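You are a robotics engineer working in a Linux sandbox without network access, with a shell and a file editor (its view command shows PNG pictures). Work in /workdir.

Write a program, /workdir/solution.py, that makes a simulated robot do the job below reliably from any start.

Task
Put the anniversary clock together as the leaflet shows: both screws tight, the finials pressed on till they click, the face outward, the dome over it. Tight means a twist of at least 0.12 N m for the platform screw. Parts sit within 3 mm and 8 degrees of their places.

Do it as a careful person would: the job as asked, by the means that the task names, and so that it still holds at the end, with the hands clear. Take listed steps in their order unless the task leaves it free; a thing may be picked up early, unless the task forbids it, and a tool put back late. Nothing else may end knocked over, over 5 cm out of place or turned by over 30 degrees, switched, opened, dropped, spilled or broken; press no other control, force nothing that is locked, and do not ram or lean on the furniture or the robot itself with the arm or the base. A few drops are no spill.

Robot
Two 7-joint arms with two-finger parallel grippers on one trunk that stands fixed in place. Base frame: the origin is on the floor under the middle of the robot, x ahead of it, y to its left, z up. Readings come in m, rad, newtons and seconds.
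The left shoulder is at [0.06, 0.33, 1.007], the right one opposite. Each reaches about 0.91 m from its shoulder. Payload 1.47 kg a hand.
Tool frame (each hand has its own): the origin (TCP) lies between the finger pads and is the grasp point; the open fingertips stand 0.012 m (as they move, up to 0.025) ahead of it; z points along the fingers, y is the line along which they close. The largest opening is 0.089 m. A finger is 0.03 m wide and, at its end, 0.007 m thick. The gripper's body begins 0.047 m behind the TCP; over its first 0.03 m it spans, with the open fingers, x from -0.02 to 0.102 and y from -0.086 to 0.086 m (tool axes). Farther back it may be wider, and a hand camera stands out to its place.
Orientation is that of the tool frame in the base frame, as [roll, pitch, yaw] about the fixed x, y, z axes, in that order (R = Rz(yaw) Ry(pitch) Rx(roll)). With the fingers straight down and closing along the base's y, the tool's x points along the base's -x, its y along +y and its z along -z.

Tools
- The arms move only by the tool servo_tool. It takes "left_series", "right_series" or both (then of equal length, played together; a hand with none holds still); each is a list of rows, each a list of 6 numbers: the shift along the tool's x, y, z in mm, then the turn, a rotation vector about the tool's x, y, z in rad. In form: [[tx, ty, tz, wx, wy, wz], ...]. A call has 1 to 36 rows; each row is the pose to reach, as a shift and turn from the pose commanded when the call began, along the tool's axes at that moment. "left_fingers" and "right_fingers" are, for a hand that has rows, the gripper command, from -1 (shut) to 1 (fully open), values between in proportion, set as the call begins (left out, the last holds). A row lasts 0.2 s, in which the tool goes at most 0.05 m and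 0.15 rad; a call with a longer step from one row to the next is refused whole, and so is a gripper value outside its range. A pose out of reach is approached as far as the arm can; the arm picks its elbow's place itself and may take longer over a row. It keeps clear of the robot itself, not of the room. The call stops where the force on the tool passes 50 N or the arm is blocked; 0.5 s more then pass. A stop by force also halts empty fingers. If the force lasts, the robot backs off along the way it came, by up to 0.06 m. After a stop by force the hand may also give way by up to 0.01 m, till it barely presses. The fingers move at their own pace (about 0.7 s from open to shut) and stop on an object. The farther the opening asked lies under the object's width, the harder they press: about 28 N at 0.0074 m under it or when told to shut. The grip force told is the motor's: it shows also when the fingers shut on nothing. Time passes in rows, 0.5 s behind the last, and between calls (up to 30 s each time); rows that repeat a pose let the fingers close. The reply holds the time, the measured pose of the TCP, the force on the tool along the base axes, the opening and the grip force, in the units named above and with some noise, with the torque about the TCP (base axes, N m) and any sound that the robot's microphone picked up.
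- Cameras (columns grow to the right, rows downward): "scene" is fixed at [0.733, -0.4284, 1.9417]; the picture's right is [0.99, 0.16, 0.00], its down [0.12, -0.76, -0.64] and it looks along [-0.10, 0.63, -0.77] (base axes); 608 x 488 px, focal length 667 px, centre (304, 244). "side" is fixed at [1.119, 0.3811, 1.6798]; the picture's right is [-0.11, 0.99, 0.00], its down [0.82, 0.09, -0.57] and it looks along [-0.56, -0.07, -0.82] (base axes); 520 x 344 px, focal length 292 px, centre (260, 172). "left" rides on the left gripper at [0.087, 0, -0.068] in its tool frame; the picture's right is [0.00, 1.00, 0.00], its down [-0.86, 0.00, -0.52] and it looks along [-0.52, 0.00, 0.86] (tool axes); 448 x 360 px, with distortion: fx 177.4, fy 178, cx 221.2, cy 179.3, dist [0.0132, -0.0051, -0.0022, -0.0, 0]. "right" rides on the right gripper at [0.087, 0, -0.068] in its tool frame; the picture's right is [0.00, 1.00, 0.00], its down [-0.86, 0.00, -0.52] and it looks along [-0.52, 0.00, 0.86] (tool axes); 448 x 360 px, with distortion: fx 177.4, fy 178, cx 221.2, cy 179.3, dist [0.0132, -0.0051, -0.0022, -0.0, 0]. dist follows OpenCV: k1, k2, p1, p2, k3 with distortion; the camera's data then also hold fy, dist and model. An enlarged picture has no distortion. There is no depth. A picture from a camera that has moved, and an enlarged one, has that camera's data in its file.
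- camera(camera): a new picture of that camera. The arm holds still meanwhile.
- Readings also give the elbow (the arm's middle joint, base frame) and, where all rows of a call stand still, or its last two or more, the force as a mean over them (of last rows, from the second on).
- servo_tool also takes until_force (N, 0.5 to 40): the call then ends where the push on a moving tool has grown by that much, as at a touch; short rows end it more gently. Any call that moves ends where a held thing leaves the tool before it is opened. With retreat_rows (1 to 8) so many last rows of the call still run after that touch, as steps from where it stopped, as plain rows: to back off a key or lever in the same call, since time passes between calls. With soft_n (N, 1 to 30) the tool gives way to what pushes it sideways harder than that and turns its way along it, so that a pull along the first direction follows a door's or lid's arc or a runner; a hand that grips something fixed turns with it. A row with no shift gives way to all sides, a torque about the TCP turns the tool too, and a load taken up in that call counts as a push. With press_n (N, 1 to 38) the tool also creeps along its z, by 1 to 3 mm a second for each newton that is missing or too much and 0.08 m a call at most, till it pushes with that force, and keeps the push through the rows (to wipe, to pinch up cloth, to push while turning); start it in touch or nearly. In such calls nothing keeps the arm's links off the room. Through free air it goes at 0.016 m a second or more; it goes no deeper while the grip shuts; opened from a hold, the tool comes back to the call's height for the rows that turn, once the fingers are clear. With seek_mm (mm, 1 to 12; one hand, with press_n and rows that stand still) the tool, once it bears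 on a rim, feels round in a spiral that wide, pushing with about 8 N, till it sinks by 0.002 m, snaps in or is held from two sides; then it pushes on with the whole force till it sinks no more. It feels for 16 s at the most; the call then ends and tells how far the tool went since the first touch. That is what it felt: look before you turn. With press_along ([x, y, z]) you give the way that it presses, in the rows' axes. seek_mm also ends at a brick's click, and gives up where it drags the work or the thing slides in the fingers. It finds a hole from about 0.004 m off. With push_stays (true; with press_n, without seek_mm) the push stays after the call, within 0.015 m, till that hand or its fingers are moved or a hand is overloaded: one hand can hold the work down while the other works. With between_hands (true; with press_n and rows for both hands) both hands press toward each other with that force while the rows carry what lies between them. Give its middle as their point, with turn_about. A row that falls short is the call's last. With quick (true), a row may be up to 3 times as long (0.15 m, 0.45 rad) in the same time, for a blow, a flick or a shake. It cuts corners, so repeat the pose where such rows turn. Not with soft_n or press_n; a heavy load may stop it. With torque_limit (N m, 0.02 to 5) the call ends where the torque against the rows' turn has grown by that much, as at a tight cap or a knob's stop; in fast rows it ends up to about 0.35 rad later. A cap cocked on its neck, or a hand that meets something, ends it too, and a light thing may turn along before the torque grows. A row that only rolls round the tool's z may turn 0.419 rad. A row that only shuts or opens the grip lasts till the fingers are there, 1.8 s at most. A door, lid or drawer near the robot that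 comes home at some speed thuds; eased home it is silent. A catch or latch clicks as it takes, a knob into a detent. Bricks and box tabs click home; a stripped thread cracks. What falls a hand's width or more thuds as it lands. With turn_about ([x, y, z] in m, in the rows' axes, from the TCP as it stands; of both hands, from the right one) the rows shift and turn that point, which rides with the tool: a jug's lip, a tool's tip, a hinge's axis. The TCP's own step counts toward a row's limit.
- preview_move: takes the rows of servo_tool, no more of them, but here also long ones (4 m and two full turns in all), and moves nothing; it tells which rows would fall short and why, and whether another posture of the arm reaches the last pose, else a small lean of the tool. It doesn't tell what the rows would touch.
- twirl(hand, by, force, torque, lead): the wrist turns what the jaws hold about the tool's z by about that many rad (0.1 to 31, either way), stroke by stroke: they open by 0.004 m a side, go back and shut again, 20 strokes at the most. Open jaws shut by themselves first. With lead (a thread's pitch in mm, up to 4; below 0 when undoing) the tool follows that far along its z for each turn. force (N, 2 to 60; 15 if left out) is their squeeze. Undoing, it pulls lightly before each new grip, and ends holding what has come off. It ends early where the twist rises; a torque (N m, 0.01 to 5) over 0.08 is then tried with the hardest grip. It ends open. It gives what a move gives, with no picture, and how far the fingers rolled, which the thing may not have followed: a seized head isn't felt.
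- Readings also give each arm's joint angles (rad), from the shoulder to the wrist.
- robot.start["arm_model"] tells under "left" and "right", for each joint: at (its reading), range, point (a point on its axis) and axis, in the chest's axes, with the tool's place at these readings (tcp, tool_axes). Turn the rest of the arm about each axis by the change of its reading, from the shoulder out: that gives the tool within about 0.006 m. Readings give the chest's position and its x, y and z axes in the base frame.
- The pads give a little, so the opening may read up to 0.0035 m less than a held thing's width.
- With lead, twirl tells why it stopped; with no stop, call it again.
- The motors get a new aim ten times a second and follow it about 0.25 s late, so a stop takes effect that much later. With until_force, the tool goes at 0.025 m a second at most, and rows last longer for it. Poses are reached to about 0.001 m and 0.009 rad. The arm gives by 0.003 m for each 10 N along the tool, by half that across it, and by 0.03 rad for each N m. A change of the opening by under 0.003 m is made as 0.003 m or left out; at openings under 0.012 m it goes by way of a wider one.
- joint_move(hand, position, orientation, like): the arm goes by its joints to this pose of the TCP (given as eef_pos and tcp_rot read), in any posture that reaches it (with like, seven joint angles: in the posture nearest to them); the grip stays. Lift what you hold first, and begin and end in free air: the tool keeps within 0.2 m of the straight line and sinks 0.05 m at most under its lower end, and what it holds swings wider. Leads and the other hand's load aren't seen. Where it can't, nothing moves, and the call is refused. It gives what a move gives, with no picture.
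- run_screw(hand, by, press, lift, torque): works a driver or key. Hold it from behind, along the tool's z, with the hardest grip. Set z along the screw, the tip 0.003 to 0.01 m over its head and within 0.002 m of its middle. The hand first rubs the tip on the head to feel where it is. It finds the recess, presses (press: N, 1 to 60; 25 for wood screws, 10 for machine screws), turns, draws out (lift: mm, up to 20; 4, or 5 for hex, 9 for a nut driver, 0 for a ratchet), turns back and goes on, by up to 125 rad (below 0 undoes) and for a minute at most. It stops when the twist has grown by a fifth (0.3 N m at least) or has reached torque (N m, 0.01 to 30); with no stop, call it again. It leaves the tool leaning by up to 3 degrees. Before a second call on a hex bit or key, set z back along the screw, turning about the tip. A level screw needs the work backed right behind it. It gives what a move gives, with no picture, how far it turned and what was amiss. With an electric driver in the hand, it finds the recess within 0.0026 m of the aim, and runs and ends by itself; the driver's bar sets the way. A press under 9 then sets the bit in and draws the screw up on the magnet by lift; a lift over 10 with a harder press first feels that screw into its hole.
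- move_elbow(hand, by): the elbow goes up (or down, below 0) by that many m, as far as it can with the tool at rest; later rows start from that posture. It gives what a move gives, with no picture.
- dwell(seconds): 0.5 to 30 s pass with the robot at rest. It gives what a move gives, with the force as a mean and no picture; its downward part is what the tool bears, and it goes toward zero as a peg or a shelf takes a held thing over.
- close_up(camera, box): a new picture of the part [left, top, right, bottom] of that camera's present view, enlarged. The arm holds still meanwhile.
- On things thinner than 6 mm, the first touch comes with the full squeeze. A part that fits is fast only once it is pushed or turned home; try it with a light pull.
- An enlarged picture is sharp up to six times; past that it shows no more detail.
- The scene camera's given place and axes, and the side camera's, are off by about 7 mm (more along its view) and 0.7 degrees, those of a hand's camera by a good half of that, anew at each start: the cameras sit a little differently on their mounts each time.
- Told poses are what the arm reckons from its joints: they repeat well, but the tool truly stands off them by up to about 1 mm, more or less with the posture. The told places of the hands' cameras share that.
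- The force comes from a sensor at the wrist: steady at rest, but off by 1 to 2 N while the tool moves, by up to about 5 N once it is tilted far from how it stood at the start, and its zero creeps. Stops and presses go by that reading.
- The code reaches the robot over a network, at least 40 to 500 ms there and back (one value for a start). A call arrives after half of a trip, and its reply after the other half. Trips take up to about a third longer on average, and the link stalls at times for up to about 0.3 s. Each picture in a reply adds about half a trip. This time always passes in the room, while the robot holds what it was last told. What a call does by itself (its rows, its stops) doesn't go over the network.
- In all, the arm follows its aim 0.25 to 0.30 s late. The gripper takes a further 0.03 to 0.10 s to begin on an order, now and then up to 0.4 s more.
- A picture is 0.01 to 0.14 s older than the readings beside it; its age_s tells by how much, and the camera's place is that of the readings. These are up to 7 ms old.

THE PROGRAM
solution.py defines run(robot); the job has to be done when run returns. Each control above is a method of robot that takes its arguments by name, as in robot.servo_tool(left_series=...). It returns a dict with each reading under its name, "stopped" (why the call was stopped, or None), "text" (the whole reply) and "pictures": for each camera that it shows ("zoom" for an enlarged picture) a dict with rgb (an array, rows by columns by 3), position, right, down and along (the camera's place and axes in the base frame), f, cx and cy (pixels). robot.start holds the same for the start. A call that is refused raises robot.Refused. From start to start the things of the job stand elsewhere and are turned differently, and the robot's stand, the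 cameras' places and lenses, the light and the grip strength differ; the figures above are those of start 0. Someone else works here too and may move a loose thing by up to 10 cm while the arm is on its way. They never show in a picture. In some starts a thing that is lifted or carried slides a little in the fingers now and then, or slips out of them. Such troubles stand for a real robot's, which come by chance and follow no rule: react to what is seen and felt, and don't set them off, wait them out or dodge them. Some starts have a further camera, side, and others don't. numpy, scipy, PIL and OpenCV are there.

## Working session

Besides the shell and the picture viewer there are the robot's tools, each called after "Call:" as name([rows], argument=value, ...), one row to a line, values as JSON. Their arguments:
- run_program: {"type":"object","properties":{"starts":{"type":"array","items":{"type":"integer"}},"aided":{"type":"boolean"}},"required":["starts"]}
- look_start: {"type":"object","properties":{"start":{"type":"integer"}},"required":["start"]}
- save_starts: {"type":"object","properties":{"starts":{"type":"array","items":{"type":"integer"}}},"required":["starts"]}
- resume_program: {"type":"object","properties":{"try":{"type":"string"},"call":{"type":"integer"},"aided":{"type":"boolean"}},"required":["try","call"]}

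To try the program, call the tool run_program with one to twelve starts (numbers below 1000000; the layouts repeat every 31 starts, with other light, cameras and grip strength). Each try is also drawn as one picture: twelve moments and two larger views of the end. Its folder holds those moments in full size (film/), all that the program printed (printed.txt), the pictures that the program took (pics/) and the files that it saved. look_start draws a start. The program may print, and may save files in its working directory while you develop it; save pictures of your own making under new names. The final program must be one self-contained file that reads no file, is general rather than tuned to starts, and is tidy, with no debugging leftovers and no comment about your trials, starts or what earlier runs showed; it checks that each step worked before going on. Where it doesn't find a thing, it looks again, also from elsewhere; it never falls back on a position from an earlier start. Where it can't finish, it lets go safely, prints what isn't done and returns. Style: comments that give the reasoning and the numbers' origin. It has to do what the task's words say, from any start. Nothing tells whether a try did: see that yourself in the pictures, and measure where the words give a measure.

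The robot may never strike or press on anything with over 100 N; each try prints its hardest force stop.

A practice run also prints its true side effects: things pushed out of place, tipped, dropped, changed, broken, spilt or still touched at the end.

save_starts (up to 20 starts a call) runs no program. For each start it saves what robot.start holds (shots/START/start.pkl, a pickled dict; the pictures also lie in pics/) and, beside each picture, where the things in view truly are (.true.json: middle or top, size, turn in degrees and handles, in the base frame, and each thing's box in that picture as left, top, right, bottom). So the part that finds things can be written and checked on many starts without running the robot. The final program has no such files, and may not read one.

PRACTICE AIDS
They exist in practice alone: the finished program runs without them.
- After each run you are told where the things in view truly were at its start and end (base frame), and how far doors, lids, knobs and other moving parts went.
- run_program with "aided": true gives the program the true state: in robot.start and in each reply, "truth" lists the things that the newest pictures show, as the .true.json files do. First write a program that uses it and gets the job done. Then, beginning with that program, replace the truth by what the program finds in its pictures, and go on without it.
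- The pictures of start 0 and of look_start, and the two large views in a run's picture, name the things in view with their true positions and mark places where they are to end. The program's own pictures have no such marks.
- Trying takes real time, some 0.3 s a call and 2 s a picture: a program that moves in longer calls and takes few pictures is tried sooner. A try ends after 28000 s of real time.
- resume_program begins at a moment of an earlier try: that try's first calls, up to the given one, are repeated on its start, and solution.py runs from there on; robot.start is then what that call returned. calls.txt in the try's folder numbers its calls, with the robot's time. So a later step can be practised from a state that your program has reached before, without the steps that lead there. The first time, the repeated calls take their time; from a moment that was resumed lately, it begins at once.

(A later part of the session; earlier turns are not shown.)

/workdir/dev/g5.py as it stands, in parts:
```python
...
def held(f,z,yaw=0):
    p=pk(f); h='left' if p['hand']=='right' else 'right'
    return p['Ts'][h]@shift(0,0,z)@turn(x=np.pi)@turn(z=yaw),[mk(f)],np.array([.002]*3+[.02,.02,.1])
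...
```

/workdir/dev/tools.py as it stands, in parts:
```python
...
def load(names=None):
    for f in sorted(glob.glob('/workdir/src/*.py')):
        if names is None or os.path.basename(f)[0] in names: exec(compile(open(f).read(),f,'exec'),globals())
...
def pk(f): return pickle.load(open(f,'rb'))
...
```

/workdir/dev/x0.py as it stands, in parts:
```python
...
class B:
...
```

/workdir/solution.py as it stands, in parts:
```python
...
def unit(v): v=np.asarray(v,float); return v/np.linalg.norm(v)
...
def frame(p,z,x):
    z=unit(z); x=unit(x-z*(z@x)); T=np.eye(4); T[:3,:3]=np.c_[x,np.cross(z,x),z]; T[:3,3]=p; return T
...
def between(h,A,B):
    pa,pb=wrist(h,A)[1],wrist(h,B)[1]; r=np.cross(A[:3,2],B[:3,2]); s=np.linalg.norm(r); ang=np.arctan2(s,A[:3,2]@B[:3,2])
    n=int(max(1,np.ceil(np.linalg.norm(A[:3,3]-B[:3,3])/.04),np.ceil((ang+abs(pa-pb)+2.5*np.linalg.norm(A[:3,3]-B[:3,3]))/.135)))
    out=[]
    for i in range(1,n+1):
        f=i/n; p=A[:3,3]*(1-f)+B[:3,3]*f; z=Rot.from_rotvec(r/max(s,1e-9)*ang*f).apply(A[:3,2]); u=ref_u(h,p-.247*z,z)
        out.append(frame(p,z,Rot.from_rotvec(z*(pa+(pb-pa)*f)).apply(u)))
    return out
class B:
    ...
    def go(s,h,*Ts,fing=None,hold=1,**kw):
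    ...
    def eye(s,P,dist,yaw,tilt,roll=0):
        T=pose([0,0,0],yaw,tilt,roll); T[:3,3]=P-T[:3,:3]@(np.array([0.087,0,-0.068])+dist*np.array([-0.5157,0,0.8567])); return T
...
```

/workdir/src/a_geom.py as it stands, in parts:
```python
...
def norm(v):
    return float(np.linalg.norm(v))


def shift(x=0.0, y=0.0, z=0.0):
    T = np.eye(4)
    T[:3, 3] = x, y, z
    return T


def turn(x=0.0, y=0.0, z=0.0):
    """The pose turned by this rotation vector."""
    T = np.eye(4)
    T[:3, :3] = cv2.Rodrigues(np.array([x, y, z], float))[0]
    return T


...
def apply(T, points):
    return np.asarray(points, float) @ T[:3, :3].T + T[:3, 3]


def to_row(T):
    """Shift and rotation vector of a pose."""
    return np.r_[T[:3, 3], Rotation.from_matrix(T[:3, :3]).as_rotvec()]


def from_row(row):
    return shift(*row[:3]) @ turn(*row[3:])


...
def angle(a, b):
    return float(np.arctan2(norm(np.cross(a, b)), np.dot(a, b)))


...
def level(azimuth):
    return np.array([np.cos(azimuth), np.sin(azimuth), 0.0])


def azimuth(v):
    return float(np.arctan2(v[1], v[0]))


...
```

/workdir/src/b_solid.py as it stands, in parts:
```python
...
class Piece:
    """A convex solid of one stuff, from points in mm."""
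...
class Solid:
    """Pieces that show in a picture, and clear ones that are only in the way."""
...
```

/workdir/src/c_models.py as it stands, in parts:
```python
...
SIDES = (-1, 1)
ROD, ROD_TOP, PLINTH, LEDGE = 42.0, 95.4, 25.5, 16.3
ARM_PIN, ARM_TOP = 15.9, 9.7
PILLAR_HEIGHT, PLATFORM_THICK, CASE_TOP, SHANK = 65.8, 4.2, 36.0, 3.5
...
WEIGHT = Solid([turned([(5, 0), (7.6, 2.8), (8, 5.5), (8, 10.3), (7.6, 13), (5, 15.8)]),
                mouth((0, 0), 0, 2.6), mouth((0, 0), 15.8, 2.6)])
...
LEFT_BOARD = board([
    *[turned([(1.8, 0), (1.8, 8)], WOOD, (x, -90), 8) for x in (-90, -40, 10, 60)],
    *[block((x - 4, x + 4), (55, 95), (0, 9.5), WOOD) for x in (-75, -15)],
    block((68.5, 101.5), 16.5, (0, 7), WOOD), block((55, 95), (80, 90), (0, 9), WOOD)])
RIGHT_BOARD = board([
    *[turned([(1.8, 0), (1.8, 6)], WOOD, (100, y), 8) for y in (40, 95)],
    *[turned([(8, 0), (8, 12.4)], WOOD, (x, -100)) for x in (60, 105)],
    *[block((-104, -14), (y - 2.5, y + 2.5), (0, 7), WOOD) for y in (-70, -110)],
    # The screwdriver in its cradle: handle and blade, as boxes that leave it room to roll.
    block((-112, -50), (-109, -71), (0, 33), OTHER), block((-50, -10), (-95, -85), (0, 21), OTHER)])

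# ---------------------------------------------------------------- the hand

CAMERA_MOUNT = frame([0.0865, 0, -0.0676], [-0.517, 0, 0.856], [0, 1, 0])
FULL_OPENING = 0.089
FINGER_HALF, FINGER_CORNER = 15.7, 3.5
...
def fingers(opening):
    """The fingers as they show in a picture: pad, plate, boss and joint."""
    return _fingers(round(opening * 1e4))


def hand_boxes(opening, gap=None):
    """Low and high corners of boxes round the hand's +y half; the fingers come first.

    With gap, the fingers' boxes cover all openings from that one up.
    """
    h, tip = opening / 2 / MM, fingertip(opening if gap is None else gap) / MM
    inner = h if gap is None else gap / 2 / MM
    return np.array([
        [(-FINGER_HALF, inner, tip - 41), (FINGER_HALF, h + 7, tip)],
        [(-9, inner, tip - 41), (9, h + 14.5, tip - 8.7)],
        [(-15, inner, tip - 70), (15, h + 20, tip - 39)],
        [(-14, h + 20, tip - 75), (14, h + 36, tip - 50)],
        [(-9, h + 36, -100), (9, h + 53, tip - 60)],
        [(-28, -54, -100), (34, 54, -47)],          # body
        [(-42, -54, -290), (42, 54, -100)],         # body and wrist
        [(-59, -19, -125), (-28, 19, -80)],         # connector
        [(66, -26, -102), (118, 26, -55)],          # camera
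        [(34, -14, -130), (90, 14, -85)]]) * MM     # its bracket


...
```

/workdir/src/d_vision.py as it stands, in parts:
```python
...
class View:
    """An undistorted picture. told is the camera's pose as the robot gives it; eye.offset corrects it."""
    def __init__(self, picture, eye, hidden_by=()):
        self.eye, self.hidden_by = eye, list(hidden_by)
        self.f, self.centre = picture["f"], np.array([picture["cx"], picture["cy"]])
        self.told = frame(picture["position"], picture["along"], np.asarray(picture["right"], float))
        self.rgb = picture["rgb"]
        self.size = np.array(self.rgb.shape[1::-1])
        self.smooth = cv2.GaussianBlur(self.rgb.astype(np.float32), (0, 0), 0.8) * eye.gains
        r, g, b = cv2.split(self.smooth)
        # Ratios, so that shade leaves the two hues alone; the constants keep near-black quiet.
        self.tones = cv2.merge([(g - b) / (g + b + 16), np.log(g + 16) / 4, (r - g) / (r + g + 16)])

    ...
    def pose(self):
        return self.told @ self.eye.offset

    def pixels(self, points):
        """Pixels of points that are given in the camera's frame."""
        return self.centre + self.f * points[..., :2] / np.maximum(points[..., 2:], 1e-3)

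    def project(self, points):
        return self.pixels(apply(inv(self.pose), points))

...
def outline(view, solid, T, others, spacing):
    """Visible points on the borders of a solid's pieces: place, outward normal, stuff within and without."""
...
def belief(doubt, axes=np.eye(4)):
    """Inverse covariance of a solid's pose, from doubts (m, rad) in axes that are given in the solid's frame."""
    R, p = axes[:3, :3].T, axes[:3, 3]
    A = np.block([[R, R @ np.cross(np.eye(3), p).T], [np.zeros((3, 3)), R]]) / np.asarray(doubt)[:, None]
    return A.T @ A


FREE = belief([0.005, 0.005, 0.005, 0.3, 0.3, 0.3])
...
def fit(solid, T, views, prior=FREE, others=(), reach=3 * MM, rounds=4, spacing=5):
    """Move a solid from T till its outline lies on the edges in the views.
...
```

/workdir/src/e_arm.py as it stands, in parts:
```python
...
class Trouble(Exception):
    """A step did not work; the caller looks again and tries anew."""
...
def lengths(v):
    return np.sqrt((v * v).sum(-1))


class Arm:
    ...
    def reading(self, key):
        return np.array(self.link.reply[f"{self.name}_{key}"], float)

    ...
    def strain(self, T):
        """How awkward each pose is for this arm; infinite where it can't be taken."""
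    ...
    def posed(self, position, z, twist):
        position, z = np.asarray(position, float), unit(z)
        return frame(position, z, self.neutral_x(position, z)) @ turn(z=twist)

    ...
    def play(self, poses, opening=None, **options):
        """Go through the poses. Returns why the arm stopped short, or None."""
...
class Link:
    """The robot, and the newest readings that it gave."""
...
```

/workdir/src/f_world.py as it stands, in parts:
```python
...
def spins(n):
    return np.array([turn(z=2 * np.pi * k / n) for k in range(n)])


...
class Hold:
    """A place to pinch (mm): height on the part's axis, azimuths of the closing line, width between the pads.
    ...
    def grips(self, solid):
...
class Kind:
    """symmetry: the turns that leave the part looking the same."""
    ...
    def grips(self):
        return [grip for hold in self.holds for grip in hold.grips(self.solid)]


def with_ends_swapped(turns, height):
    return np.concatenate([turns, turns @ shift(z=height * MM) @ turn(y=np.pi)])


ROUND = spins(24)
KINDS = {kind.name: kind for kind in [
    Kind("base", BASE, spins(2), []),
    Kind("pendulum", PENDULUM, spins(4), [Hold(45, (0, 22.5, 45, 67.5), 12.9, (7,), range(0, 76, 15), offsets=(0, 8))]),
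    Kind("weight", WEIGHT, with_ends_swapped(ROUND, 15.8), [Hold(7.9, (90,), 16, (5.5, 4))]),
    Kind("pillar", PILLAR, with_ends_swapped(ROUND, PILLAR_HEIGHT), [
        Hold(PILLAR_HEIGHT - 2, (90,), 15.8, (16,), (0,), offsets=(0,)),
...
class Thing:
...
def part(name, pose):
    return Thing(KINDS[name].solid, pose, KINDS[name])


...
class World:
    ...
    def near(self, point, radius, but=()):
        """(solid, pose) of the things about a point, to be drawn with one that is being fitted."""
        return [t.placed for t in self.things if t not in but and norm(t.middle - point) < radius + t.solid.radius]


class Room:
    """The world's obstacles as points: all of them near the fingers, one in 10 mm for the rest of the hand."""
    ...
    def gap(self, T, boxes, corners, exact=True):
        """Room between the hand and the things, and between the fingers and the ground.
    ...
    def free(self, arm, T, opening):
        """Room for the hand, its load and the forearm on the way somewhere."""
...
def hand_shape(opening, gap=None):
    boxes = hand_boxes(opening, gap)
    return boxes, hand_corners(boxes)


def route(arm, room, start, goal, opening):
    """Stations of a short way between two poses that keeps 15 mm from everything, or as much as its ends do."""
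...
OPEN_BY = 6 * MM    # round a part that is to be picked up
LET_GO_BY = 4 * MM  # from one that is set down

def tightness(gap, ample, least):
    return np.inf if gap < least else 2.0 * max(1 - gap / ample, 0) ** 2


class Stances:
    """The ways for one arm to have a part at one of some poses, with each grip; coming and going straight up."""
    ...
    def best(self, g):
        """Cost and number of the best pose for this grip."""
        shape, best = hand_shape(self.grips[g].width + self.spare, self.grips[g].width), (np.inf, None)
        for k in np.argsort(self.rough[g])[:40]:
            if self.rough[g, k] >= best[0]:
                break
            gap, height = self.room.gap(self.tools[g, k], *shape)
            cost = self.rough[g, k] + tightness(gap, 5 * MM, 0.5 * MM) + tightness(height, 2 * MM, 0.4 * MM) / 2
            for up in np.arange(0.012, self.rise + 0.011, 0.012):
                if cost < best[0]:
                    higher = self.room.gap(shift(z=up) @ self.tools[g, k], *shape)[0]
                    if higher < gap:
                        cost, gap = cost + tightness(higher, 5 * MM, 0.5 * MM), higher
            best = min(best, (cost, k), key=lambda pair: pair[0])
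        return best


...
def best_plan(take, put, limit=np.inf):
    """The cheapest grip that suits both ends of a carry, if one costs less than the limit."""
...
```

```bash
cd /workdir; python - <<'E'
s=open('src/c_models.py').read()
s=s.replace("[(-9, inner, tip - 41), (9, h + 14.5, tip - 8.7)]","[(-8, inner, tip - 41), (8, h + 14, tip - 8.7)]")
open('src/c_models.py','w').write(s)
E
cat > /tmp/t.py <<'E'
exec(open('/workdir/dev/tools.py').read()); load('abcdef'); np.set_printoptions(suppress=True,linewidth=200,precision=1)
W=World(.74); B=shift(.605,.03,.74)
W.parts=[part('base',B),part('pendulum',B@shift(z=PLINTH*MM))]
seats=[B@shift(x*ARM_PIN*MM,y*ARM_PIN*MM,(PLINTH+ARM_TOP)*MM) for x,y in((1,1),(-1,-1),(1,-1),(-1,1))]
W.parts+=[part('weight',S) for S in seats[1:]]; room=Room(W)
for lean in (0,15,30):
  for off in (8,10,12):
    for depth in (5.5,4):
      for g in Hold(7.9,(90,),16,(depth,),(lean,),offsets=(off,)).grips(WEIGHT):
        res=[(round(min(room.gap(shift(z=u)@seats[0]@turn(z=np.radians(a))@g.pose,*hand_shape(.020,.016))[0] for u in(0,.012,.024))*1000,1),a) for a in range(0,360,5)]
        print(lean,off,depth,to_row(inv(g.pose))[0]*1000,g.pose[0,2].round(1),sorted(res)[::-1][:6])
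E
python /tmp/t.py | sed 's/np.float64//g'
```

```text
0 8 5.5 -7.999999999999998 0.0 [((0.8), 265), ((0.0), 270), ((-0.5), 275), ((-1.1), 175), ((-1.5), 260), ((-2.0), 280)]
0 8 5.5 8.000000000000002 0.0 [((0.8), 85), ((0.0), 90), ((-0.5), 95), ((-1.1), 355), ((-1.5), 80), ((-2.0), 350)]
0 8 4 -7.999999999999998 0.0 [((1.1), 265), ((0.2), 270), ((-0.4), 275), ((-1.1), 175), ((-1.5), 260), ((-1.7), 280)]
0 8 4 8.000000000000002 0.0 [((1.1), 85), ((0.2), 90), ((-0.4), 95), ((-1.1), 355), ((-1.5), 80), ((-1.7), 350)]
0 10 5.5 10.000000000000002 0.0 [((1.5), 85), ((0.8), 90), ((0.5), 80), ((-0.1), 95), ((-0.2), 100), ((-1.7), 345)]
0 10 5.5 -9.999999999999998 0.0 [((1.5), 265), ((0.8), 270), ((0.5), 260), ((-0.1), 275), ((-0.2), 280), ((-1.7), 285)]
0 10 4 10.000000000000002 0.0 [((1.5), 85), ((1.2), 90), ((0.5), 80), ((0.1), 95), ((-0.2), 100), ((-1.7), 345)]
0 10 4 -9.999999999999998 0.0 [((1.5), 265), ((1.2), 270), ((0.5), 260), ((0.1), 275), ((-0.2), 280), ((-1.7), 285)]
0 12 5.5 -11.999999999999998 0.0 [((2.5), 260), ((2.4), 265), ((1.2), 270), ((0.8), 275), ((-0.2), 280), ((-0.3), 255)]
0 12 5.5 12.000000000000002 0.0 [((2.5), 80), ((2.4), 85), ((1.2), 90), ((0.8), 95), ((-0.2), 100), ((-0.3), 75)]
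0 12 4 -11.999999999999998 0.0 [((2.7), 265), ((2.5), 260), ((1.2), 270), ((0.8), 275), ((-0.2), 280), ((-0.3), 255)]
0 12 4 12.000000000000002 0.0 [((2.7), 85), ((2.5), 80), ((1.2), 90), ((0.8), 95), ((-0.2), 100), ((-0.3), 75)]
15 8 5.5 -5.955329543690086 0.3 [((3.5), 255), ((2.7), 250), ((2.0), 260), ((1.1), 265), ((0.4), 270), ((0.2), 245)]
15 8 5.5 10.044670456309918 0.3 [((-2.8), 25), ((-3.6), 30), ((-3.8), 20), ((-4.5), 270), ((-4.5), 265), ((-4.5), 190)]
15 8 5.5 -10.044670456309916 -0.3 [((-2.8), 205), ((-3.6), 210), ((-3.8), 200), ((-4.5), 90), ((-4.5), 85), ((-4.5), 10)]
15 8 5.5 5.955329543690088 -0.3 [((3.5), 75), ((2.7), 70), ((2.0), 80), ((1.1), 85), ((0.4), 90), ((0.2), 65)]
15 8 4 -5.955329543690084 0.3 [((4.1), 255), ((3.1), 250), ((2.4), 260), ((1.5), 265), ((1.2), 270), ((0.6), 245)]
15 8 4 10.044670456309916 0.3 [((-2.8), 25), ((-2.9), 30), ((-3.8), 20), ((-4.4), 15), ((-4.5), 270), ((-4.5), 265)]
15 8 4 -10.044670456309916 -0.3 [((-2.8), 205), ((-2.9), 210), ((-3.8), 200), ((-4.4), 195), ((-4.5), 215), ((-4.5), 90)]
15 8 4 5.955329543690086 -0.3 [((4.1), 75), ((3.1), 70), ((2.4), 80), ((1.5), 85), ((1.2), 90), ((0.6), 65)]
15 10 5.5 12.044670456309916 0.3 [((-2.1), 20), ((-3.0), 15), ((-3.5), 25), ((-4.0), 10), ((-4.5), 195), ((-4.5), 190)]
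15 10 5.5 -7.955329543690083 0.3 [((3.8), 250), ((3.6), 255), ((3.2), 260), ((2.1), 245), ((1.7), 265), ((0.7), 270)]
15 10 5.5 7.955329543690085 -0.3 [((3.8), 70), ((3.6), 75), ((3.2), 80), ((2.1), 65), ((1.7), 85), ((0.7), 90)]
15 10 5.5 -12.044670456309916 -0.3 [((-2.1), 200), ((-3.0), 195), ((-3.5), 205), ((-4.0), 190), ((-4.5), 15), ((-4.5), 10)]
15 10 4 12.044670456309916 0.3 [((-2.1), 20), ((-2.8), 25), ((-3.0), 15), ((-3.7), 10), ((-4.4), 30), ((-4.4), 5)]
15 10 4 -7.955329543690085 0.3 [((4.5), 250), ((4.4), 255), ((3.8), 260), ((2.5), 245), ((2.3), 265), ((1.2), 270)]
15 10 4 7.955329543690087 -0.3 [((4.5), 70), ((4.4), 75), ((3.8), 80), ((2.5), 65), ((2.3), 85), ((1.2), 90)]
15 10 4 -12.044670456309916 -0.3 [((-2.1), 200), ((-2.8), 205), ((-3.0), 195), ((-3.7), 190), ((-4.4), 210), ((-4.4), 185)]
15 12 5.5 -9.955329543690084 0.3 [((4.0), 245), ((3.8), 250), ((3.6), 255), ((3.4), 260), ((2.9), 265), ((1.5), 240)]
15 12 5.5 14.044670456309918 0.3 [((-1.6), 15), ((-2.0), 10), ((-3.0), 20), ((-3.2), 5), ((-4.4), 0), ((-4.5), 200)]
15 12 5.5 -14.044670456309916 -0.3 [((-1.6), 195), ((-2.0), 190), ((-3.0), 200), ((-3.2), 185), ((-4.4), 180), ((-4.5), 20)]
15 12 5.5 9.955329543690087 -0.3 [((4.0), 65), ((3.8), 70), ((3.6), 75), ((3.4), 80), ((2.9), 85), ((1.5), 60)]
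15 12 4 -9.955329543690086 0.3 [((4.5), 250), ((4.4), 255), ((4.4), 245), ((4.3), 260), ((3.3), 265), ((2.0), 240)]
15 12 4 14.044670456309918 0.3 [((-1.1), 15), ((-2.0), 10), ((-2.8), 20), ((-3.2), 5), ((-3.9), 0), ((-4.4), 25)]
15 12 4 -14.044670456309914 -0.3 [((-1.1), 195), ((-2.0), 190), ((-2.8), 200), ((-3.2), 185), ((-3.9), 180), ((-4.4), 205)]
15 12 4 9.955329543690086 -0.3 [((4.5), 70), ((4.4), 75), ((4.4), 65), ((4.3), 80), ((3.3), 85), ((2.0), 60)]
30 8 5.5 -4.049999999999999 0.5 [((2.3), 260), ((2.3), 255), ((2.3), 250), ((2.3), 245), ((2.3), 240), ((2.3), 235)]
30 8 5.5 11.95 0.5 [((-4.2), 250), ((-4.2), 245), ((-4.3), 255), ((-4.5), 280), ((-4.5), 275), ((-4.5), 270)]
30 8 5.5 -11.95 -0.5 [((-1.9), 220), ((-3.8), 225), ((-3.8), 215), ((-4.2), 70), ((-4.2), 65), ((-4.3), 75)]
30 8 5.5 4.0500000000000025 -0.5 [((2.3), 80), ((2.3), 75), ((2.3), 70), ((2.3), 65), ((2.3), 60), ((2.3), 55)]
30 8 4 -4.0500000000000025 0.5 [((3.6), 255), ((3.6), 250), ((3.6), 245), ((3.3), 260), ((3.3), 240), ((2.6), 235)]
30 8 4 11.950000000000001 0.5 [((-3.2), 240), ((-3.8), 55), ((-4.1), 255), ((-4.2), 250), ((-4.2), 245), ((-4.4), 280)]
30 8 4 -11.949999999999998 -0.5 [((-1.9), 220), ((-3.2), 60), ((-3.8), 235), ((-3.8), 225), ((-3.8), 215), ((-4.0), 230)]
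30 8 4 4.0500000000000025 -0.5 [((3.6), 75), ((3.6), 70), ((3.6), 65), ((3.3), 80), ((3.3), 60), ((2.6), 55)]
30 10 5.5 13.95 0.5 [((-3.8), 35), ((-4.2), 245), ((-4.5), 275), ((-4.5), 270), ((-4.5), 265), ((-4.5), 260)]
30 10 5.5 -6.0500000000000025 0.5 [((1.3), 265), ((1.3), 260), ((1.3), 255), ((1.3), 250), ((1.3), 245), ((1.3), 240)]
30 10 5.5 6.050000000000002 -0.5 [((1.3), 85), ((1.3), 80), ((1.3), 75), ((1.3), 70), ((1.3), 65), ((1.3), 60)]
30 10 5.5 -13.95 -0.5 [((-1.8), 225), ((-1.9), 220), ((-3.8), 215), ((-4.2), 65), ((-4.4), 235), ((-4.4), 230)]
30 10 4 13.950000000000001 0.5 [((-3.8), 35), ((-4.2), 245), ((-4.2), 55), ((-4.4), 255), ((-4.5), 275), ((-4.5), 270)]
30 10 4 -6.049999999999999 0.5 [((2.6), 260), ((2.6), 255), ((2.6), 250), ((2.6), 245), ((2.6), 240), ((2.6), 235)]
30 10 4 6.0500000000000025 -0.5 [((2.6), 80), ((2.6), 75), ((2.6), 70), ((2.6), 65), ((2.6), 60), ((2.6), 55)]
30 10 4 -13.95 -0.5 [((-1.8), 225), ((-1.9), 220), ((-3.1), 230), ((-3.8), 215), ((-4.2), 235), ((-4.2), 65)]
30 12 5.5 -8.050000000000002 0.5 [((0.3), 275), ((0.3), 270), ((0.3), 265), ((0.3), 260), ((0.3), 255), ((0.3), 250)]
30 12 5.5 15.950000000000003 0.5 [((-3.5), 40), ((-3.8), 35), ((-4.5), 270), ((-4.5), 265), ((-4.5), 260), ((-4.5), 255)]
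30 12 5.5 -15.95 -0.5 [((-1.9), 220), ((-2.9), 225), ((-3.8), 215), ((-4.3), 235), ((-4.3), 230), ((-4.5), 90)]
30 12 5.5 8.049999999999999 -0.5 [((0.3), 95), ((0.3), 90), ((0.3), 85), ((0.3), 80), ((0.3), 75), ((0.3), 70)]
30 12 4 -8.05 0.5 [((1.6), 270), ((1.6), 265), ((1.6), 260), ((1.6), 255), ((1.6), 250), ((1.6), 245)]
30 12 4 15.950000000000003 0.5 [((-3.5), 40), ((-3.8), 35), ((-4.3), 55), ((-4.4), 245), ((-4.5), 270), ((-4.5), 265)]
30 12 4 -15.95 -0.5 [((-1.9), 220), ((-2.3), 225), ((-3.8), 230), ((-3.8), 215), ((-4.3), 235), ((-4.4), 65)]
30 12 4 8.050000000000002 -0.5 [((1.6), 90), ((1.6), 85), ((1.6), 80), ((1.6), 75), ((1.6), 70), ((1.6), 65)]
```

```bash
cd /workdir; python - <<'E'
s=open('src/f_world.py').read()
s=s.replace('Kind("weight", WEIGHT, with_ends_swapped(ROUND, 15.8), [Hold(7.9, (90,), 16, (5.5, 4))]),',
 'Kind("weight", WEIGHT, with_ends_swapped(spins(48), 15.8), [\n        Hold(7.9, (90,), 16, (5.5, 4), (0, 8, 15, 30, 45, 60, 75, 90), offsets=(0, 9, 11.5))]),')
s=s.replace("[:40]","[:100]")
open('src/f_world.py','w').write(s)
E
cat > src/h_hands.py <<'E'
# ---------------------------------------------------------------- looking, picking up and putting down

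def raised(T, height):
    return shift(z=height) @ T


class Hands:
    def __init__(self, robot):
        self.robot, self.link = robot, Link(robot)
        self.arms = [Arm(self.link, name) for name in HANDS]
        self.lens = {name: robot.start["pictures"][name] for name in HANDS}
        self.world = None

    # ------------------------------------------------------------ moving

    def room(self, arm, but=()):
        return Room(self.world, [*but, *(arm.held or ())[:1]])

    def move(self, arm, *stations, **options):
        why = arm.go(*stations, **options)
        if why:
            raise Trouble(f"the {arm.name} arm stopped: {why}")

    def park(self, arm):
        """Out of the other arm's way, beside its own shoulder."""
        rest = arm.posed(arm.shoulder + [0.26, 0.14 * np.sign(arm.shoulder[1]), 0.11], -UP, 0)
        if norm(arm.pose[:3, 3] - rest[:3, 3]) > 0.02:
            self.move(arm, *route(arm, self.room(arm), arm.pose, rest, arm.opening))

    def travel(self, arm, goal, *then, opening=None):
        for other in self.arms:
            if other is not arm:
                self.park(other)
        widest = max(arm.opening, opening or 0)
        self.move(arm, *route(arm, self.room(arm), arm.pose, goal, widest), *then, opening=opening)

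    # ------------------------------------------------------------ pictures

    def enlarged(self, arm, centre, half):
        """An undistorted picture of a part of the hand camera's field: its centre and half its height in pixels."""
        size = np.array(self.lens[arm.name]["rgb"].shape[1::-1])
        half = np.clip(half, size[1] / 12, size[1] / 2) * size / size[1]
        centre = np.clip(centre, half, size - half)
        box = [int(round(v)) for v in (*(centre - half), *(centre + half))]
        return self.robot.close_up(camera=arm.name, box=box)["pictures"]["zoom"]

    def view(self, arm, picture):
        view = View(picture, arm.eye)
        view.hidden_by = [(fingers(arm.opening), view.tool)]
        return view

    def snap(self, arm, point, radius):
        lens = self.lens[arm.name]
        x, y, z = apply(inv(arm.pose @ CAMERA_MOUNT @ arm.eye.offset), point)
        scale = lens["f"] / max(z, 0.03)
        centre = np.array([lens["cx"] + x * scale, lens["cy"] + y * scale])
        return self.view(arm, self.enlarged(arm, centre, radius * scale * np.hypot(1, np.hypot(x, y) / z)))

    def vantage(self, arm, point, radius, earlier=(), distance=None, slant=0.6):
        """A pose from which the camera sees a place freely, and from another side than the earlier views.

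        About 35 degrees off the vertical is best: from straight above, flat brass glares white.
        """
        room, out = self.room(arm), azimuth(point - arm.shoulder)
        tools = np.array([arm.posed(point, np.sin(lean) * level(out + side) - np.cos(lean) * UP, twist)
                          for lean, side in [(0, 0)] + list(itertools.product((0.3, 0.55, 0.8, 1.05), (-1, -0.5, 0, 0.5, 1)))
                          for twist in np.arange(-2.4, 2.5, 0.4)])
        options = []
        for far, bearing in itertools.product((1, 1.25, 1.6, 2.1), (0, -0.35)):
            way = far * (distance or max(0.15, 0.09 + 1.3 * radius))
            T = tools.copy()
            T[:, :3, 3] = point - T[:, :3, :3] @ apply(CAMERA_MOUNT, way * np.array([0, np.sin(bearing), np.cos(bearing)]))
            sight = (T @ CAMERA_MOUNT)[:, :3, 3] - point
            sight /= lengths(sight)[:, None]
            cost = (arm.strain(T) + 2 * np.abs(np.arccos(sight[:, 2]) - slant) + 1.5 * (far - 1)
                    + 0.5 * lengths(T[:, :3, 3] - arm.pose[:3, 3]))
            for view in earlier:
                cost += 3 * np.maximum(0.8 - np.arccos(np.clip(sight @ unit(view.pose[:3, 3] - point), -1, 1)), 0)
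            options += [(c, pose, s, way) for c, pose, s in zip(cost, T, sight) if np.isfinite(c)]
        best = np.inf, None
        for cost, T, sight, way in sorted(options, key=lambda option: option[0]):
            if cost >= best[0]:
                break
            along = (room.coarse - point) @ sight
            aside = lengths(room.coarse - point - np.outer(along, sight))
            cost += 2 * ((along > radius + 0.008) & (along < way) & (aside < min(radius, 0.02) + 0.006)).any()
            if cost < best[0] and room.free(arm, T, FULL_OPENING if arm.held is None else arm.opening) > 0.015:
                best = cost, T
        if best[1] is None:
            raise Trouble("no place to look from")
        return best[1]

    def look(self, arm, point, radius, earlier=(), margin=0.012, **wishes):
        self.travel(arm, self.vantage(arm, point, radius, earlier, **wishes), opening=None if arm.held else FULL_OPENING)
        return self.snap(arm, point, radius + margin)

    def refit(self, thing, views, prior=FREE, reach=3 * MM, pose=None):
        """The thing's pose by these views, and how much of its outline they bear out."""
        others = self.world.near(thing.middle, thing.solid.radius + 0.06, [thing] + [a.held[0] for a in self.arms if a.held])
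        return fit(thing.solid, thing.pose if pose is None else pose, views, prior, others, reach)

    # ------------------------------------------------------------ picking up

    def pick(self, plan, thing, views):
        arm, grip = plan.arm, plan.grip
        spin = inv(thing.pose) @ plan.taken
        self.travel(arm, raised(plan.taken @ grip.pose, thing.solid.high[2] * 0 + 0.04),
                    raised(plan.taken @ grip.pose, 0.018), opening=grip.width + OPEN_BY + 0.01)
        # A last look, for someone may have moved it meanwhile.
        view = self.snap(arm, thing.middle, thing.solid.radius + 0.008)
        pose, share = self.refit(thing, views + [view])
        _, there = self.refit(thing, [view], belief([3e-4] * 3 + [0.02] * 3), MM, pose)
        self.note("last look", thing, pose, [view], share, there)
        if there < 0.35:
            raise Trouble(f"the {thing.kind.name} is no longer where it was")
        thing.pose = pose
        goal = pose @ spin @ grip.pose
        self.move(arm, raised(goal, 0.008), opening=grip.width + OPEN_BY)
        self.move(arm, goal, step=3 * MM, until_force=6)
        arm.grip(max(grip.width - 0.008, 0))
        self.note("grip", thing.kind.name, grip.width, arm.opening, to_row(inv(goal) @ arm.pose) * 1000)
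        if abs(arm.opening - grip.width) > 1.6 * MM:
            raise Trouble(f"the fingers closed to {arm.opening / MM:.1f} mm on the {thing.kind.name}")
        # The pads centre the part and square it up; only its place and lean in their plane stay as they were.
        at_point = inv(grip.pose) @ shift(*grip.point)
        at_point[:3, :3] = np.eye(3)
        error = to_row(inv(at_point) @ inv(arm.pose) @ pose @ spin @ grip.pose @ at_point) * [1, 0, 1, 0, 1, 0]
        arm.held = thing, at_point @ from_row(error) @ inv(at_point) @ inv(grip.pose)
        self.move(arm, raised(arm.pose, 0.012), raised(arm.pose, 0.04), step=0.012)

    def in_hand(self, arm, grip):
        """Look at the held part, and allow for any slide in the fingers."""
        thing, pose = arm.held
        if abs(arm.opening - grip.width) > 2.5 * MM:
            raise Trouble(f"the {thing.kind.name} has slipped")
        view = self.snap(arm, apply(arm.pose @ pose, thing.solid.middle), thing.solid.radius + 0.005)
        pads = inv(pose) @ shift(*apply(pose, grip.point))
        seen, share = self.refit(thing, [view], belief([6e-4, 2e-4, 15e-4, 0.008, 0.03, 0.008], pads), 2 * MM,
                                 view.tool @ pose)
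        self.note("in hand", thing, seen, [view], share, to_row(inv(pads) @ inv(pose) @ inv(view.tool) @ seen @ pads) * 1000)
        arm.held = thing, inv(view.tool) @ seen

    def let_go(self, arm, grip, rise):
        thing, pose = arm.held
        thing.pose = arm.pose @ pose
        arm.grip(grip.width + LET_GO_BY)
        arm.held = None
        self.move(arm, raised(arm.pose, 0.01), raised(arm.pose, rise), step=0.015)

    def note(self, *what):
        pass


E
cat > src/i_job.py <<'E'
# ---------------------------------------------------------------- the job

class Seat:
    """Where a part goes on its host (mm), and how far above that place it meets its socket, pin or rod."""

    def __init__(self, name, host, place, entry):
        self.kind, self.host, self.offset, self.entry = KINDS[name], host, shift(*np.array(place) * MM), entry * MM
        self.thing = None


def leaflet_steps():
    platform = PLINTH + PILLAR_HEIGHT
    return [Seat("pendulum", "base", (0, 0, PLINTH), 7),
            *[Seat("weight", "pendulum", (x * ARM_PIN, y * ARM_PIN, ARM_TOP), 13.3)
              for x, y in ((1, 1), (-1, -1), (1, -1), (-1, 1))],
            *[Seat("pillar", "base", (s * ROD, 0, PLINTH), ROD_TOP - PLINTH) for s in SIDES],
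            Seat("platform", "base", (0, 0, platform), ROD_TOP - platform),
            *[Seat("screw", "base", (s * ROD, 0, platform + PLATFORM_THICK - SHANK), SHANK) for s in SIDES],
            Seat("movement", "platform", (0, 0, PLATFORM_THICK), 8.3),
            *[Seat("finial", "movement", (s * 17, 2, CASE_TOP), 6.5) for s in SIDES],
            Seat("face", "movement", (0, -13, 3), 18.3),
            Seat("dome", "base", (0, 0, LEDGE), 152)]


def laid_level(thing):
    """The same pose for a round part, spun so that its y axis is level: pads then close level on it too."""
    T = thing.pose
    if thing.kind.round and abs(T[2, 2]) < 0.9995:
        return frame(T[:3, 3], T[:3, 2], UP)
    return T


class Job(Hands):
    def __init__(self, robot):
        super().__init__(robot)
        self.seats, self.fitted = leaflet_steps(), {}

    def goal(self, seat):
        return self.fitted[seat.host].pose @ seat.offset

    def examine(self, arm, thing):
        views = []
        for _ in range(2):
            views.append(self.look(arm, thing.middle, thing.solid.radius, views))
        thing.pose, share = self.refit(thing, views, reach=4 * MM)
        thing.pose, share = self.refit(thing, views, reach=1.5 * MM)
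        self.note("examine", thing, thing.pose, views, share)
        if share < 0.5:
            raise Trouble(f"the {thing.kind.name} is not where it was")
        return views

    def takes(self, arm, thing, grips):
        return Stances(arm, self.room(arm), grips, laid_level(thing) @ thing.kind.symmetry, 0.04, OPEN_BY)

    def direct_plan(self, arm, thing, seat):
        grips = thing.kind.grips
        turns = thing.kind.symmetry
        if seat.kind.name == "screw":
            grips = [g for g in grips if g.axial and g.width < 0.01]
        if seat.kind.name == "movement":
            turns = spins(2)
        put = Stances(arm, self.room(arm, [thing]), grips, self.goal(seat) @ turns, seat.entry + 0.025, LET_GO_BY)
        return best_plan(self.takes(arm, thing, grips), put)

    def measure_host(self, arm, seat):
        """Fit the base, and the part that this seat is on, in the held part's own view."""
        base, host = self.fitted["base"], self.fitted[seat.host]
        load = [(arm.held[0].solid, arm.pose @ arm.held[1])]
        view = self.snap(arm, apply(base.pose, [0, 0, 0.035]), 0.085)
        view.hidden_by += load
        pose, share = self.refit(base, [view], belief([0.002, 0.002, 3e-4, 1e-3, 1e-3, 0.03]))
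        self.note("base", base, pose, [view], share, to_row(inv(base.pose) @ pose) * 1000)
        if share < 0.4:
            raise Trouble("the base is not where it was")
        moved = pose @ inv(base.pose)
        for thing in self.world.parts:
            if thing.host or thing is base:
                thing.pose = moved @ thing.pose
        if host is not base:
            view = self.snap(arm, apply(host.pose, host.solid.middle * [1, 1, 0.7]), host.solid.radius * 0.85)
            view.hidden_by += load
            pose, share = self.refit(host, [view], belief([4e-4, 4e-4, 2e-4, 0.003, 0.003, 0.03]), 1.5 * MM)
            self.note("host", host, pose, [view], share, to_row(inv(host.pose) @ pose) * 1000)
            host.pose = pose

    def line_up(self, arm, goal):
        """Come straight down to a pose. The joints stick by up to 0.7 mm, but hardly sideways after such a move."""
        for _ in range(4):
            self.move(arm, raised(goal, 0.008), goal, step=0.008)
            off = apply(arm.pose, arm.held[1][:3, 3]) - apply(goal, arm.held[1][:3, 3])
            self.note("line up", off * 1000)
            if norm(off[:2]) < 0.3 * MM:
                break

    def insert(self, plan, seat):
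        arm, grip, thing = plan.arm, plan.grip, plan.arm.held[0]
        spin = inv(self.goal(seat)) @ plan.put

        def tool(height):
            return raised(self.goal(seat) @ spin @ inv(arm.held[1]), height)

        self.travel(arm, tool(seat.entry + 0.025), tool(seat.entry + 0.012))
        self.in_hand(arm, grip)
        self.measure_host(arm, seat)
        self.line_up(arm, tool(seat.entry + 0.003))
        self.lower(arm, seat, tool)
        self.let_go(arm, grip, 0.04)
        thing.host, seat.thing = self.fitted[seat.host], thing
        thing.pose = self.goal(seat) @ spin
        self.fitted[thing.kind.name] = thing

    def lower(self, arm, seat, tool):
        poses = arm.between(arm.pose, tool(max(seat.entry - 0.003, 0.002)), 1.2 * MM)
        poses += arm.between(poses[-1], tool(0.002), 5 * MM)
        poses += arm.between(poses[-1], tool(-0.002), 1.0 * MM)
        why = arm.play(poses, until_force=4)
        left = (arm.pose[:3, 3] - tool(0)[:3, 3])
        self.note("lowered", why, left * 1000, arm.reading("force"))
        if left[2] > 1.5 * MM:
            raise Trouble("blocked")


E
cat > dev/build.py <<'E'
import glob,sys,pickle,base64
src=''.join(open(f).read() for f in sorted(glob.glob('/workdir/src/*.py'))).rstrip()+'\n'
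for f in sys.argv[1:]:
    if f.endswith('.pkl'): src+='\nimport pickle,base64\nSTATE=base64.b64decode(%r)\n'%base64.b64encode(open(f,'rb').read())
    elif '=' in f: src+='\n'+f+'\n'
    else: src+='\n\n'+open(f).read()
compile(src,'solution.py','exec'); open('/workdir/solution.py','w').write(src); print(len(src.splitlines()),'lines')
E
cat > dev/dbg.py <<'E'
import pickle, time, traceback
np.set_printoptions(suppress=True, linewidth=200, precision=2)
def overlay(view,items,others=()):
    im=view.rgb[:,:,::-1].copy()
    for solid,T in items:
        pl,n,wi,wo=outline(view,solid,T,others,4)
        for p,w in zip(view.project(apply(T,pl)),wi):
            cv2.circle(im,(int(round(p[0]*16)),int(round(p[1]*16))),8,(255,0,255) if w==BRASS else (0,0,255),-1,cv2.LINE_AA,4)
    return im
class Counted:
    def __init__(s,r): s.r=r; s.n=globals().get('CALL0',0); s.start=r.start; s.Refused=r.Refused; s.truth=r.start.get('truth')
    def __getattr__(s,k):
        f=getattr(s.r,k)
        def g(**a):
            s.n+=1; out=f(**a)
            if out.get('truth'): s.truth=out['truth']
            if k not in('close_up','servo_tool','camera'): print('   #%d'%s.n,k,a,'->',{q:v for q,v in out.items() if not q.startswith(('left','right','chest','text','pictures','truth'))})
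            elif out.get('heard') or (out.get('stopped') and 'until_force' not in a): print('   #%d'%s.n,k,'heard',out.get('heard'),'stopped',out.get('stopped'))
            return out
        return g
class Noting:
    def note(self,tag,*a):
        if len(a)>=3 and isinstance(a[0],Thing):
            th,T,views=a[:3]; nm=th.kind.name if th.kind else 'board'
            others=self.world.near(th.middle,th.solid.radius+.06,[th]+[x.held[0] for x in self.arms if x.held])
            for k,v in enumerate(views):
                f='n%04d_%s_%s%d'%(self.robot.n,tag.replace(' ',''),nm,k)
                cv2.imwrite(f+'.jpg',overlay(v,[(th.solid,T)],others))
                if globals().get('KEEP'): pickle.dump(dict(rgb=v.rgb,f=v.f,c=v.centre,told=v.told,off=v.eye.offset,gains=v.eye.gains,T=T,T0=th.pose,name=nm,w=[x.opening for x in self.arms if x.eye is v.eye],world=self.state()),open(f+'.pkl','wb'))
            a=(nm,(apply(T,th.solid.middle)*1000).round(1),'tilt %.1f'%np.degrees(angle(T[:3,2],UP)))+a[3:]
        print('#%d t=%.0f'%(self.robot.n,self.link.reply['t']),tag,*[round(x,4) if isinstance(x,float) else x for x in a])
    def state(self):
        P=self.world.parts
        return dict(n=self.robot.n,table=self.world.table,boards=[b.pose for b in self.world.boards],scenery=[b.pose for b in self.world.scenery],parts=[(p.kind.name,p.pose,P.index(p.host) if p.host else None) for p in P],
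          seats=[P.index(s.thing) if s.thing else None for s in self.seats],fitted={k:P.index(v) for k,v in self.fitted.items()},eyes=[(a.eye.offset,a.eye.gains) for a in self.arms],
          lens={h:{k:self.lens[h][k] for k in('f','cx','cy')} for h in HANDS})
    def save(self,name): pickle.dump(self.state(),open('s%04d_%s.pkl'%(self.robot.n,name),'wb'))
    def restore(self,s):
        W=self.world=World(s['table']); W.boards=[Thing(b,T) for b,T in zip((LEFT_BOARD,RIGHT_BOARD),s['boards'])]; W.scenery=[Thing(LEAFLET,T) for T in s['scenery']]
        P=W.parts=[part(n,T) for n,T,h in s['parts']]
        for p,(n,T,h) in zip(P,s['parts']): p.host=None if h is None else P[h]
        for q,i in zip(self.seats,s['seats']): q.thing=None if i is None else P[i]
        self.fitted={k:P[i] for k,i in s['fitted'].items()}
        for a,(o,g) in zip(self.arms,s['eyes']): a.eye.offset,a.eye.gains=o,g
def begin(cls,robot):
    r=Counted(robot); s=pickle.loads(STATE) if 'STATE' in globals() else None
    if s: r.n=s['n']; r.start=dict(r.start); r.start['pictures']={h:dict(s['lens'][h],rgb=np.zeros((360,448,3),np.uint8)) for h in HANDS}
    j=cls(r)
    if s: j.restore(s)
    return j,s
NAMES={'clock base':'base','pendulum':'pendulum','pendulum weight':'weight','pillar':'pillar','platform':'platform','clock movement':'movement','clock face':'face','clear dome':'dome','platform screw':'screw','finial':'finial'}
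E
python - <<'E'
s=open('/workdir/src/d_vision.py').read()
s=s.replace('''        self.rgb = picture["rgb"]
''','''        self.tool, self.rgb = self.told @ inv(CAMERA_MOUNT), picture["rgb"]
''')
open('/workdir/src/d_vision.py','w').write(s)
s=open('/workdir/src/c_models.py').read()
s=s.replace('''

# ---------------------------------------------------------------- the hand
''','''
LEAFLET = Solid([], [Piece([(x, y, z) for x in (-200, 200) for y, z in ((0, 0), (160, 0), (90, 285), (100, 285))], OTHER)], 8 * MM)


# ---------------------------------------------------------------- the hand
''')
open('/workdir/src/c_models.py','w').write(s)
E
cat > dev/p1.py <<'E'
class Dev(Noting,Job): pass
def from_truth(j):
    W=j.world=World(.74); R=turn(z=-np.pi/2)
    W.boards=[Thing(LEFT_BOARD,shift(.6792,.3896,.748)@R),Thing(RIGHT_BOARD,shift(.6798,-.2198,.748)@R)]
    W.scenery=[Thing(LEAFLET,shift(.87,.08,.74)@R)]
    up=lambda x,y,z,yaw=0:shift(x,y,z)@turn(z=np.radians(yaw))
    W.parts=[part('base',up(.6047,.0299,.7397,74.9)),part('pendulum',up(.699,.225,.74,-103)),*[part('weight',up(x,y,.748)) for x,y in((.554,.402),(.556,.458),(.644,.371),(.685,.451))],
      *[part('pillar',up(.66,y,.748)) for y in(.42,.48)],part('platform',from_row([0.75022,0.4835,0.7564,-0.1548,-0.102,-1.1957])),part('movement',up(.657,-.3369,.7485,31.3)),part('face',up(.765,.315,.748,-90)),
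      part('dome',up(.721,-.163,.748)),part('screw',up(.58,-.229,.748)),part('screw',up(.539,-.291,.74)),
      *[part('finial',frame(c,level(np.radians(a)),UP)@shift(z=-.0155)) for c,a in(([.8,-.317,.754],-61),([.868,-.168,.746],114))]]
    j.fitted={'base':W.parts[0]}
    j.arms[0].eye.offset=from_row(np.array([4.62,-1.29,-6.59,8.25,1.1,-3.42])*MM); j.arms[1].eye.offset=from_row(np.array([-1.43,1.28,-5.09,-1.12,9.26,-5.35])*MM)
def run(robot):
    j,s=begin(Dev,robot)
    if not s: from_truth(j)
    arm=j.arms[0]
    for k,seat in enumerate(j.seats[:8]):
        if seat.thing: continue
        j.save('seat%d'%k)
        th=next(p for p in j.world.parts if p.kind is seat.kind and not p.host)
        views=j.examine(arm,th); t=time.time(); plan=j.direct_plan(arm,th,seat)
        print('plan',plan.cost,to_row(inv(plan.grip.pose))*1000,'%.1fs'%(time.time()-t))
        j.pick(plan,th,views); j.insert(plan,seat)
    j.save('end')
E
python dev/build.py dev/dbg.py dev/p1.py
```

```text
1328 lines
```

Call:
run_program(starts=[1], aided=true)

```text
start 1: the program crashed; ended at 20 s after 7 calls; force stops 0; side effects: none; picture: runs/012_start1/film.png
truly, at the start (base frame, m): clock base middle [0.605, 0.03, 0.788], turned 75.0 degrees; pendulum middle [0.699, 0.225, 0.771], turned -103.0 degrees; pendulum weight middle [0.554, 0.402, 0.756], turned 38.0 degrees; pendulum weight middle [0.556, 0.458, 0.756], turned -72.0 degrees; pendulum weight middle [0.644, 0.371, 0.756], turned -66.0 degrees; pendulum weight middle [0.685, 0.451, 0.756], turned -96.0 degrees; pillar middle [0.66, 0.48, 0.781], turned -90.0 degrees; pillar middle [0.66, 0.42, 0.781], turned -90.0 degrees; platform middle [0.751, 0.485, 0.762], turned -68.0 degrees; clock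 movement middle [0.659, -0.34, 0.769], turned 31.0 degrees; clock face middle [0.765, 0.315, 0.776], turned -90.0 degrees; clear dome middle [0.721, -0.163, 0.845], turned -113.0 degrees; platform screw middle [0.58, -0.229, 0.752], turned 109.0 degrees; platform screw middle [0.539, -0.291, 0.744], turned 162.0 degrees; finial middle [0.8, -0.317, 0.754], turned -61.0 degrees; finial middle [0.868, -0.168, 0.746], turned 114.0 degrees
truly, at the end (base frame, m): clock base middle [0.605, 0.03, 0.788], turned 75.0 degrees; pendulum middle [0.699, 0.225, 0.771], turned -103.0 degrees; pendulum weight middle [0.554, 0.402, 0.756], turned 38.0 degrees; pendulum weight middle [0.556, 0.458, 0.756], turned -72.0 degrees; pendulum weight middle [0.644, 0.371, 0.756], turned -66.0 degrees; pendulum weight middle [0.685, 0.451, 0.756], turned -96.0 degrees; pillar middle [0.66, 0.48, 0.781], turned -90.0 degrees; pillar middle [0.66, 0.42, 0.781], turned -90.0 degrees; platform middle [0.751, 0.485, 0.762], turned -68.0 degrees; clock movement middle [0.659, -0.34, 0.769], turned 31.0 degrees; clock face middle [0.765, 0.315, 0.776], turned -90.0 degrees; clear dome middle [0.721, -0.163, 0.845], turned -113.0 degrees; platform screw middle [0.58, -0.229, 0.752], turned 109.0 degrees; platform screw middle [0.539, -0.291, 0.744], turned 162.0 degrees; finial middle [0.8, -0.317, 0.754], turned -61.0 degrees; finial middle [0.868, -0.168, 0.746], turned 114.0 degrees
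#7 t=19 examine pendulum [698.  224.8 771.3] tilt 0.1 0.8357
Traceback (most recent call last):
  File "solution.py", line 1326, in run
    print('plan',plan.cost,to_row(inv(plan.grip.pose))*1000,'%.1fs'%(time.time()-t))
                                      ^^^^^^^^^^^^^^
AttributeError: 'NoneType' object has no attribute 'pose'
```

```bash
cd /workdir; wc -l src/*; cat > dev/off.py <<'E'
exec(open('/workdir/dev/tools.py').read()); load(); exec(open('/workdir/dev/dbg.py').read().replace('def overlay','def overlay2').replace('overlay(v','overlay2(v'))
class Dev(Noting,Job): pass
class FakeRobot:
    Refused=RuntimeError
    def __init__(s,start=1): s.start=pk('/workdir/shots/%d/start.pkl'%start); s.n=0
def offline(f=None,start=1):
    j=Dev(FakeRobot(start))
    if f: s=pk(f); j.restore(s.get('world',s))
    return j
E
cat > /tmp/t.py <<'E'
exec(open('/workdir/dev/off.py').read())
j=offline('runs/012_start1/s0000_seat0.pkl'); arm=j.arms[0]; th=j.world.parts[1]; seat=j.seats[0]
take=j.takes(arm,th,th.kind.grips); put=Stances(arm,j.room(arm,[th]),th.kind.grips,j.goal(seat)@th.kind.symmetry,.03,LET_GO_BY)
for g in np.argsort(np.array([g.cost for g in take.grips])+take.bound+put.bound)[:8]:
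    G=take.grips[g]; sh=hand_shape(G.width+OPEN_BY,G.width)
    print(to_row(G.pose),take.rough[g],take.best(g),put.best(g),[np.array(take.room.gap(T,*sh))*1000 for T in take.tools[g][:2]],[np.array(put.room.gap(T,*sh))*1000 for T in put.tools[g][:2]])
E
python /tmp/t.py
```

```text
   93 src/a_geom.py
   87 src/b_solid.py
  159 src/c_models.py
  229 src/d_vision.py
  125 src/e_arm.py
  283 src/f_world.py
  153 src/h_hands.py
  122 src/i_job.py
 1251 total
[-0.    0.    0.06  2.22  2.22 -0.  ] [0.01 0.12  inf 0.13] (inf, None) (np.float64(0.01918951620047058), np.int64(2)) [array([-0., 38.]), array([ 0., 38.])] [array([ 8.53, 63.2 ]), array([18.17, 63.2 ])]
[-0.    0.    0.06  0.61  3.08 -0.  ] [0.09 0.6  0.16 0.04] (inf, None) (np.float64(0.012226410335427583), np.int64(1)) [array([ 0.06, 38.  ]), array([ 0.06, 38.  ])] [array([14.36, 63.2 ]), array([ 7.55, 63.2 ])]
[-0.    0.    0.06  1.75  2.61 -0.  ] [0.03 0.15 0.74 0.1 ] (inf, None) (np.float64(0.050605442736368494), np.int64(2)) [array([ 0.06, 38.  ]), array([ 0.06, 38.  ])] [array([ 7.43, 63.2 ]), array([14.33, 63.2 ])]
[-0.    0.    0.06  1.2   2.9  -0.  ] [0.06 0.18 0.31 0.07] (inf, None) (np.float64(0.0436423368713255), np.int64(1)) [array([-0., 38.]), array([ 0., 38.])] [array([ 8.48, 63.2 ]), array([10.28, 63.2 ])]
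[-0.    0.01  0.06  2.22  2.22 -0.  ] [0.01 0.12  inf 0.13] (inf, None) (np.float64(0.018948111138884848), np.int64(2)) [array([-0., 38.]), array([ 0., 38.])] [array([ 8.53, 63.2 ]), array([10.79, 63.2 ])]
[ 0.   -0.01  0.06  2.22  2.22 -0.  ] [0.01 0.12  inf 0.13] (inf, None) (np.float64(0.019437028787190398), np.int64(2)) [array([-0., 38.]), array([ 0., 38.])] [array([ 8.53, 63.2 ]), array([10.6, 63.2])]
[-0.01  0.    0.06  0.61  3.08 -0.  ] [0.09 0.59 0.16 0.04] (inf, None) (np.float64(0.012071753472440296), np.int64(1)) [array([ 0.06, 38.  ]), array([ 0.06, 38.  ])] [array([ 8. , 63.2]), array([ 7.41, 63.2 ])]
[ 0.01 -0.    0.06  0.61  3.08 -0.  ] [0.09 0.61 0.16 0.04] (inf, None) (np.float64(0.012385049275294038), np.int64(1)) [array([ 0.06, 38.  ]), array([ 0.06, 38.  ])] [array([ 8. , 63.2]), array([ 7.41, 63.2 ])]
```

```bash
cd /workdir; python - <<'E'
s=open('src/f_world.py').read()
s=s.replace('''def tightness(''','''def backed(T, way):
    """The tool's pose that much higher, as nearly as it can go without moving along its closing line."""
    return shift(*(way * unit(UP - T[:3, 1] * T[2, 1]))) @ T


def tightness(''')
s=s.replace("self.room.gap(shift(z=up) @ self.tools[g, k], *shape)[0]","self.room.gap(backed(self.tools[g, k], up), *shape)[0]")
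open('src/f_world.py','w').write(s)
s=open('src/h_hands.py').read()
s=s.replace('''raised(plan.taken @ grip.pose, thing.solid.high[2] * 0 + 0.04),
                    raised(plan.taken @ grip.pose, 0.018)''','''backed(plan.taken @ grip.pose, 0.04),
                    backed(plan.taken @ grip.pose, 0.022)''').replace("self.move(arm, raised(goal, 0.008), opening=grip.width + OPEN_BY)","self.move(arm, backed(goal, 0.02), backed(goal, 0.012), opening=grip.width + OPEN_BY, step=0.008)")
s=s.replace("self.move(arm, raised(arm.pose, 0.012), raised(arm.pose, 0.04), step=0.012)","self.move(arm, backed(arm.pose, 0.012), backed(arm.pose, 0.04), step=0.012)")
open('src/h_hands.py','w').write(s)
s=open('src/i_job.py').read()
s=s.replace("return Stances(arm, self.room(arm), grips, laid","return Stances(arm, self.room(arm, [thing]), grips, laid")
open('src/i_job.py','w').write(s)
E
python dev/build.py dev/dbg.py dev/p1.py
```

```text
1333 lines
```

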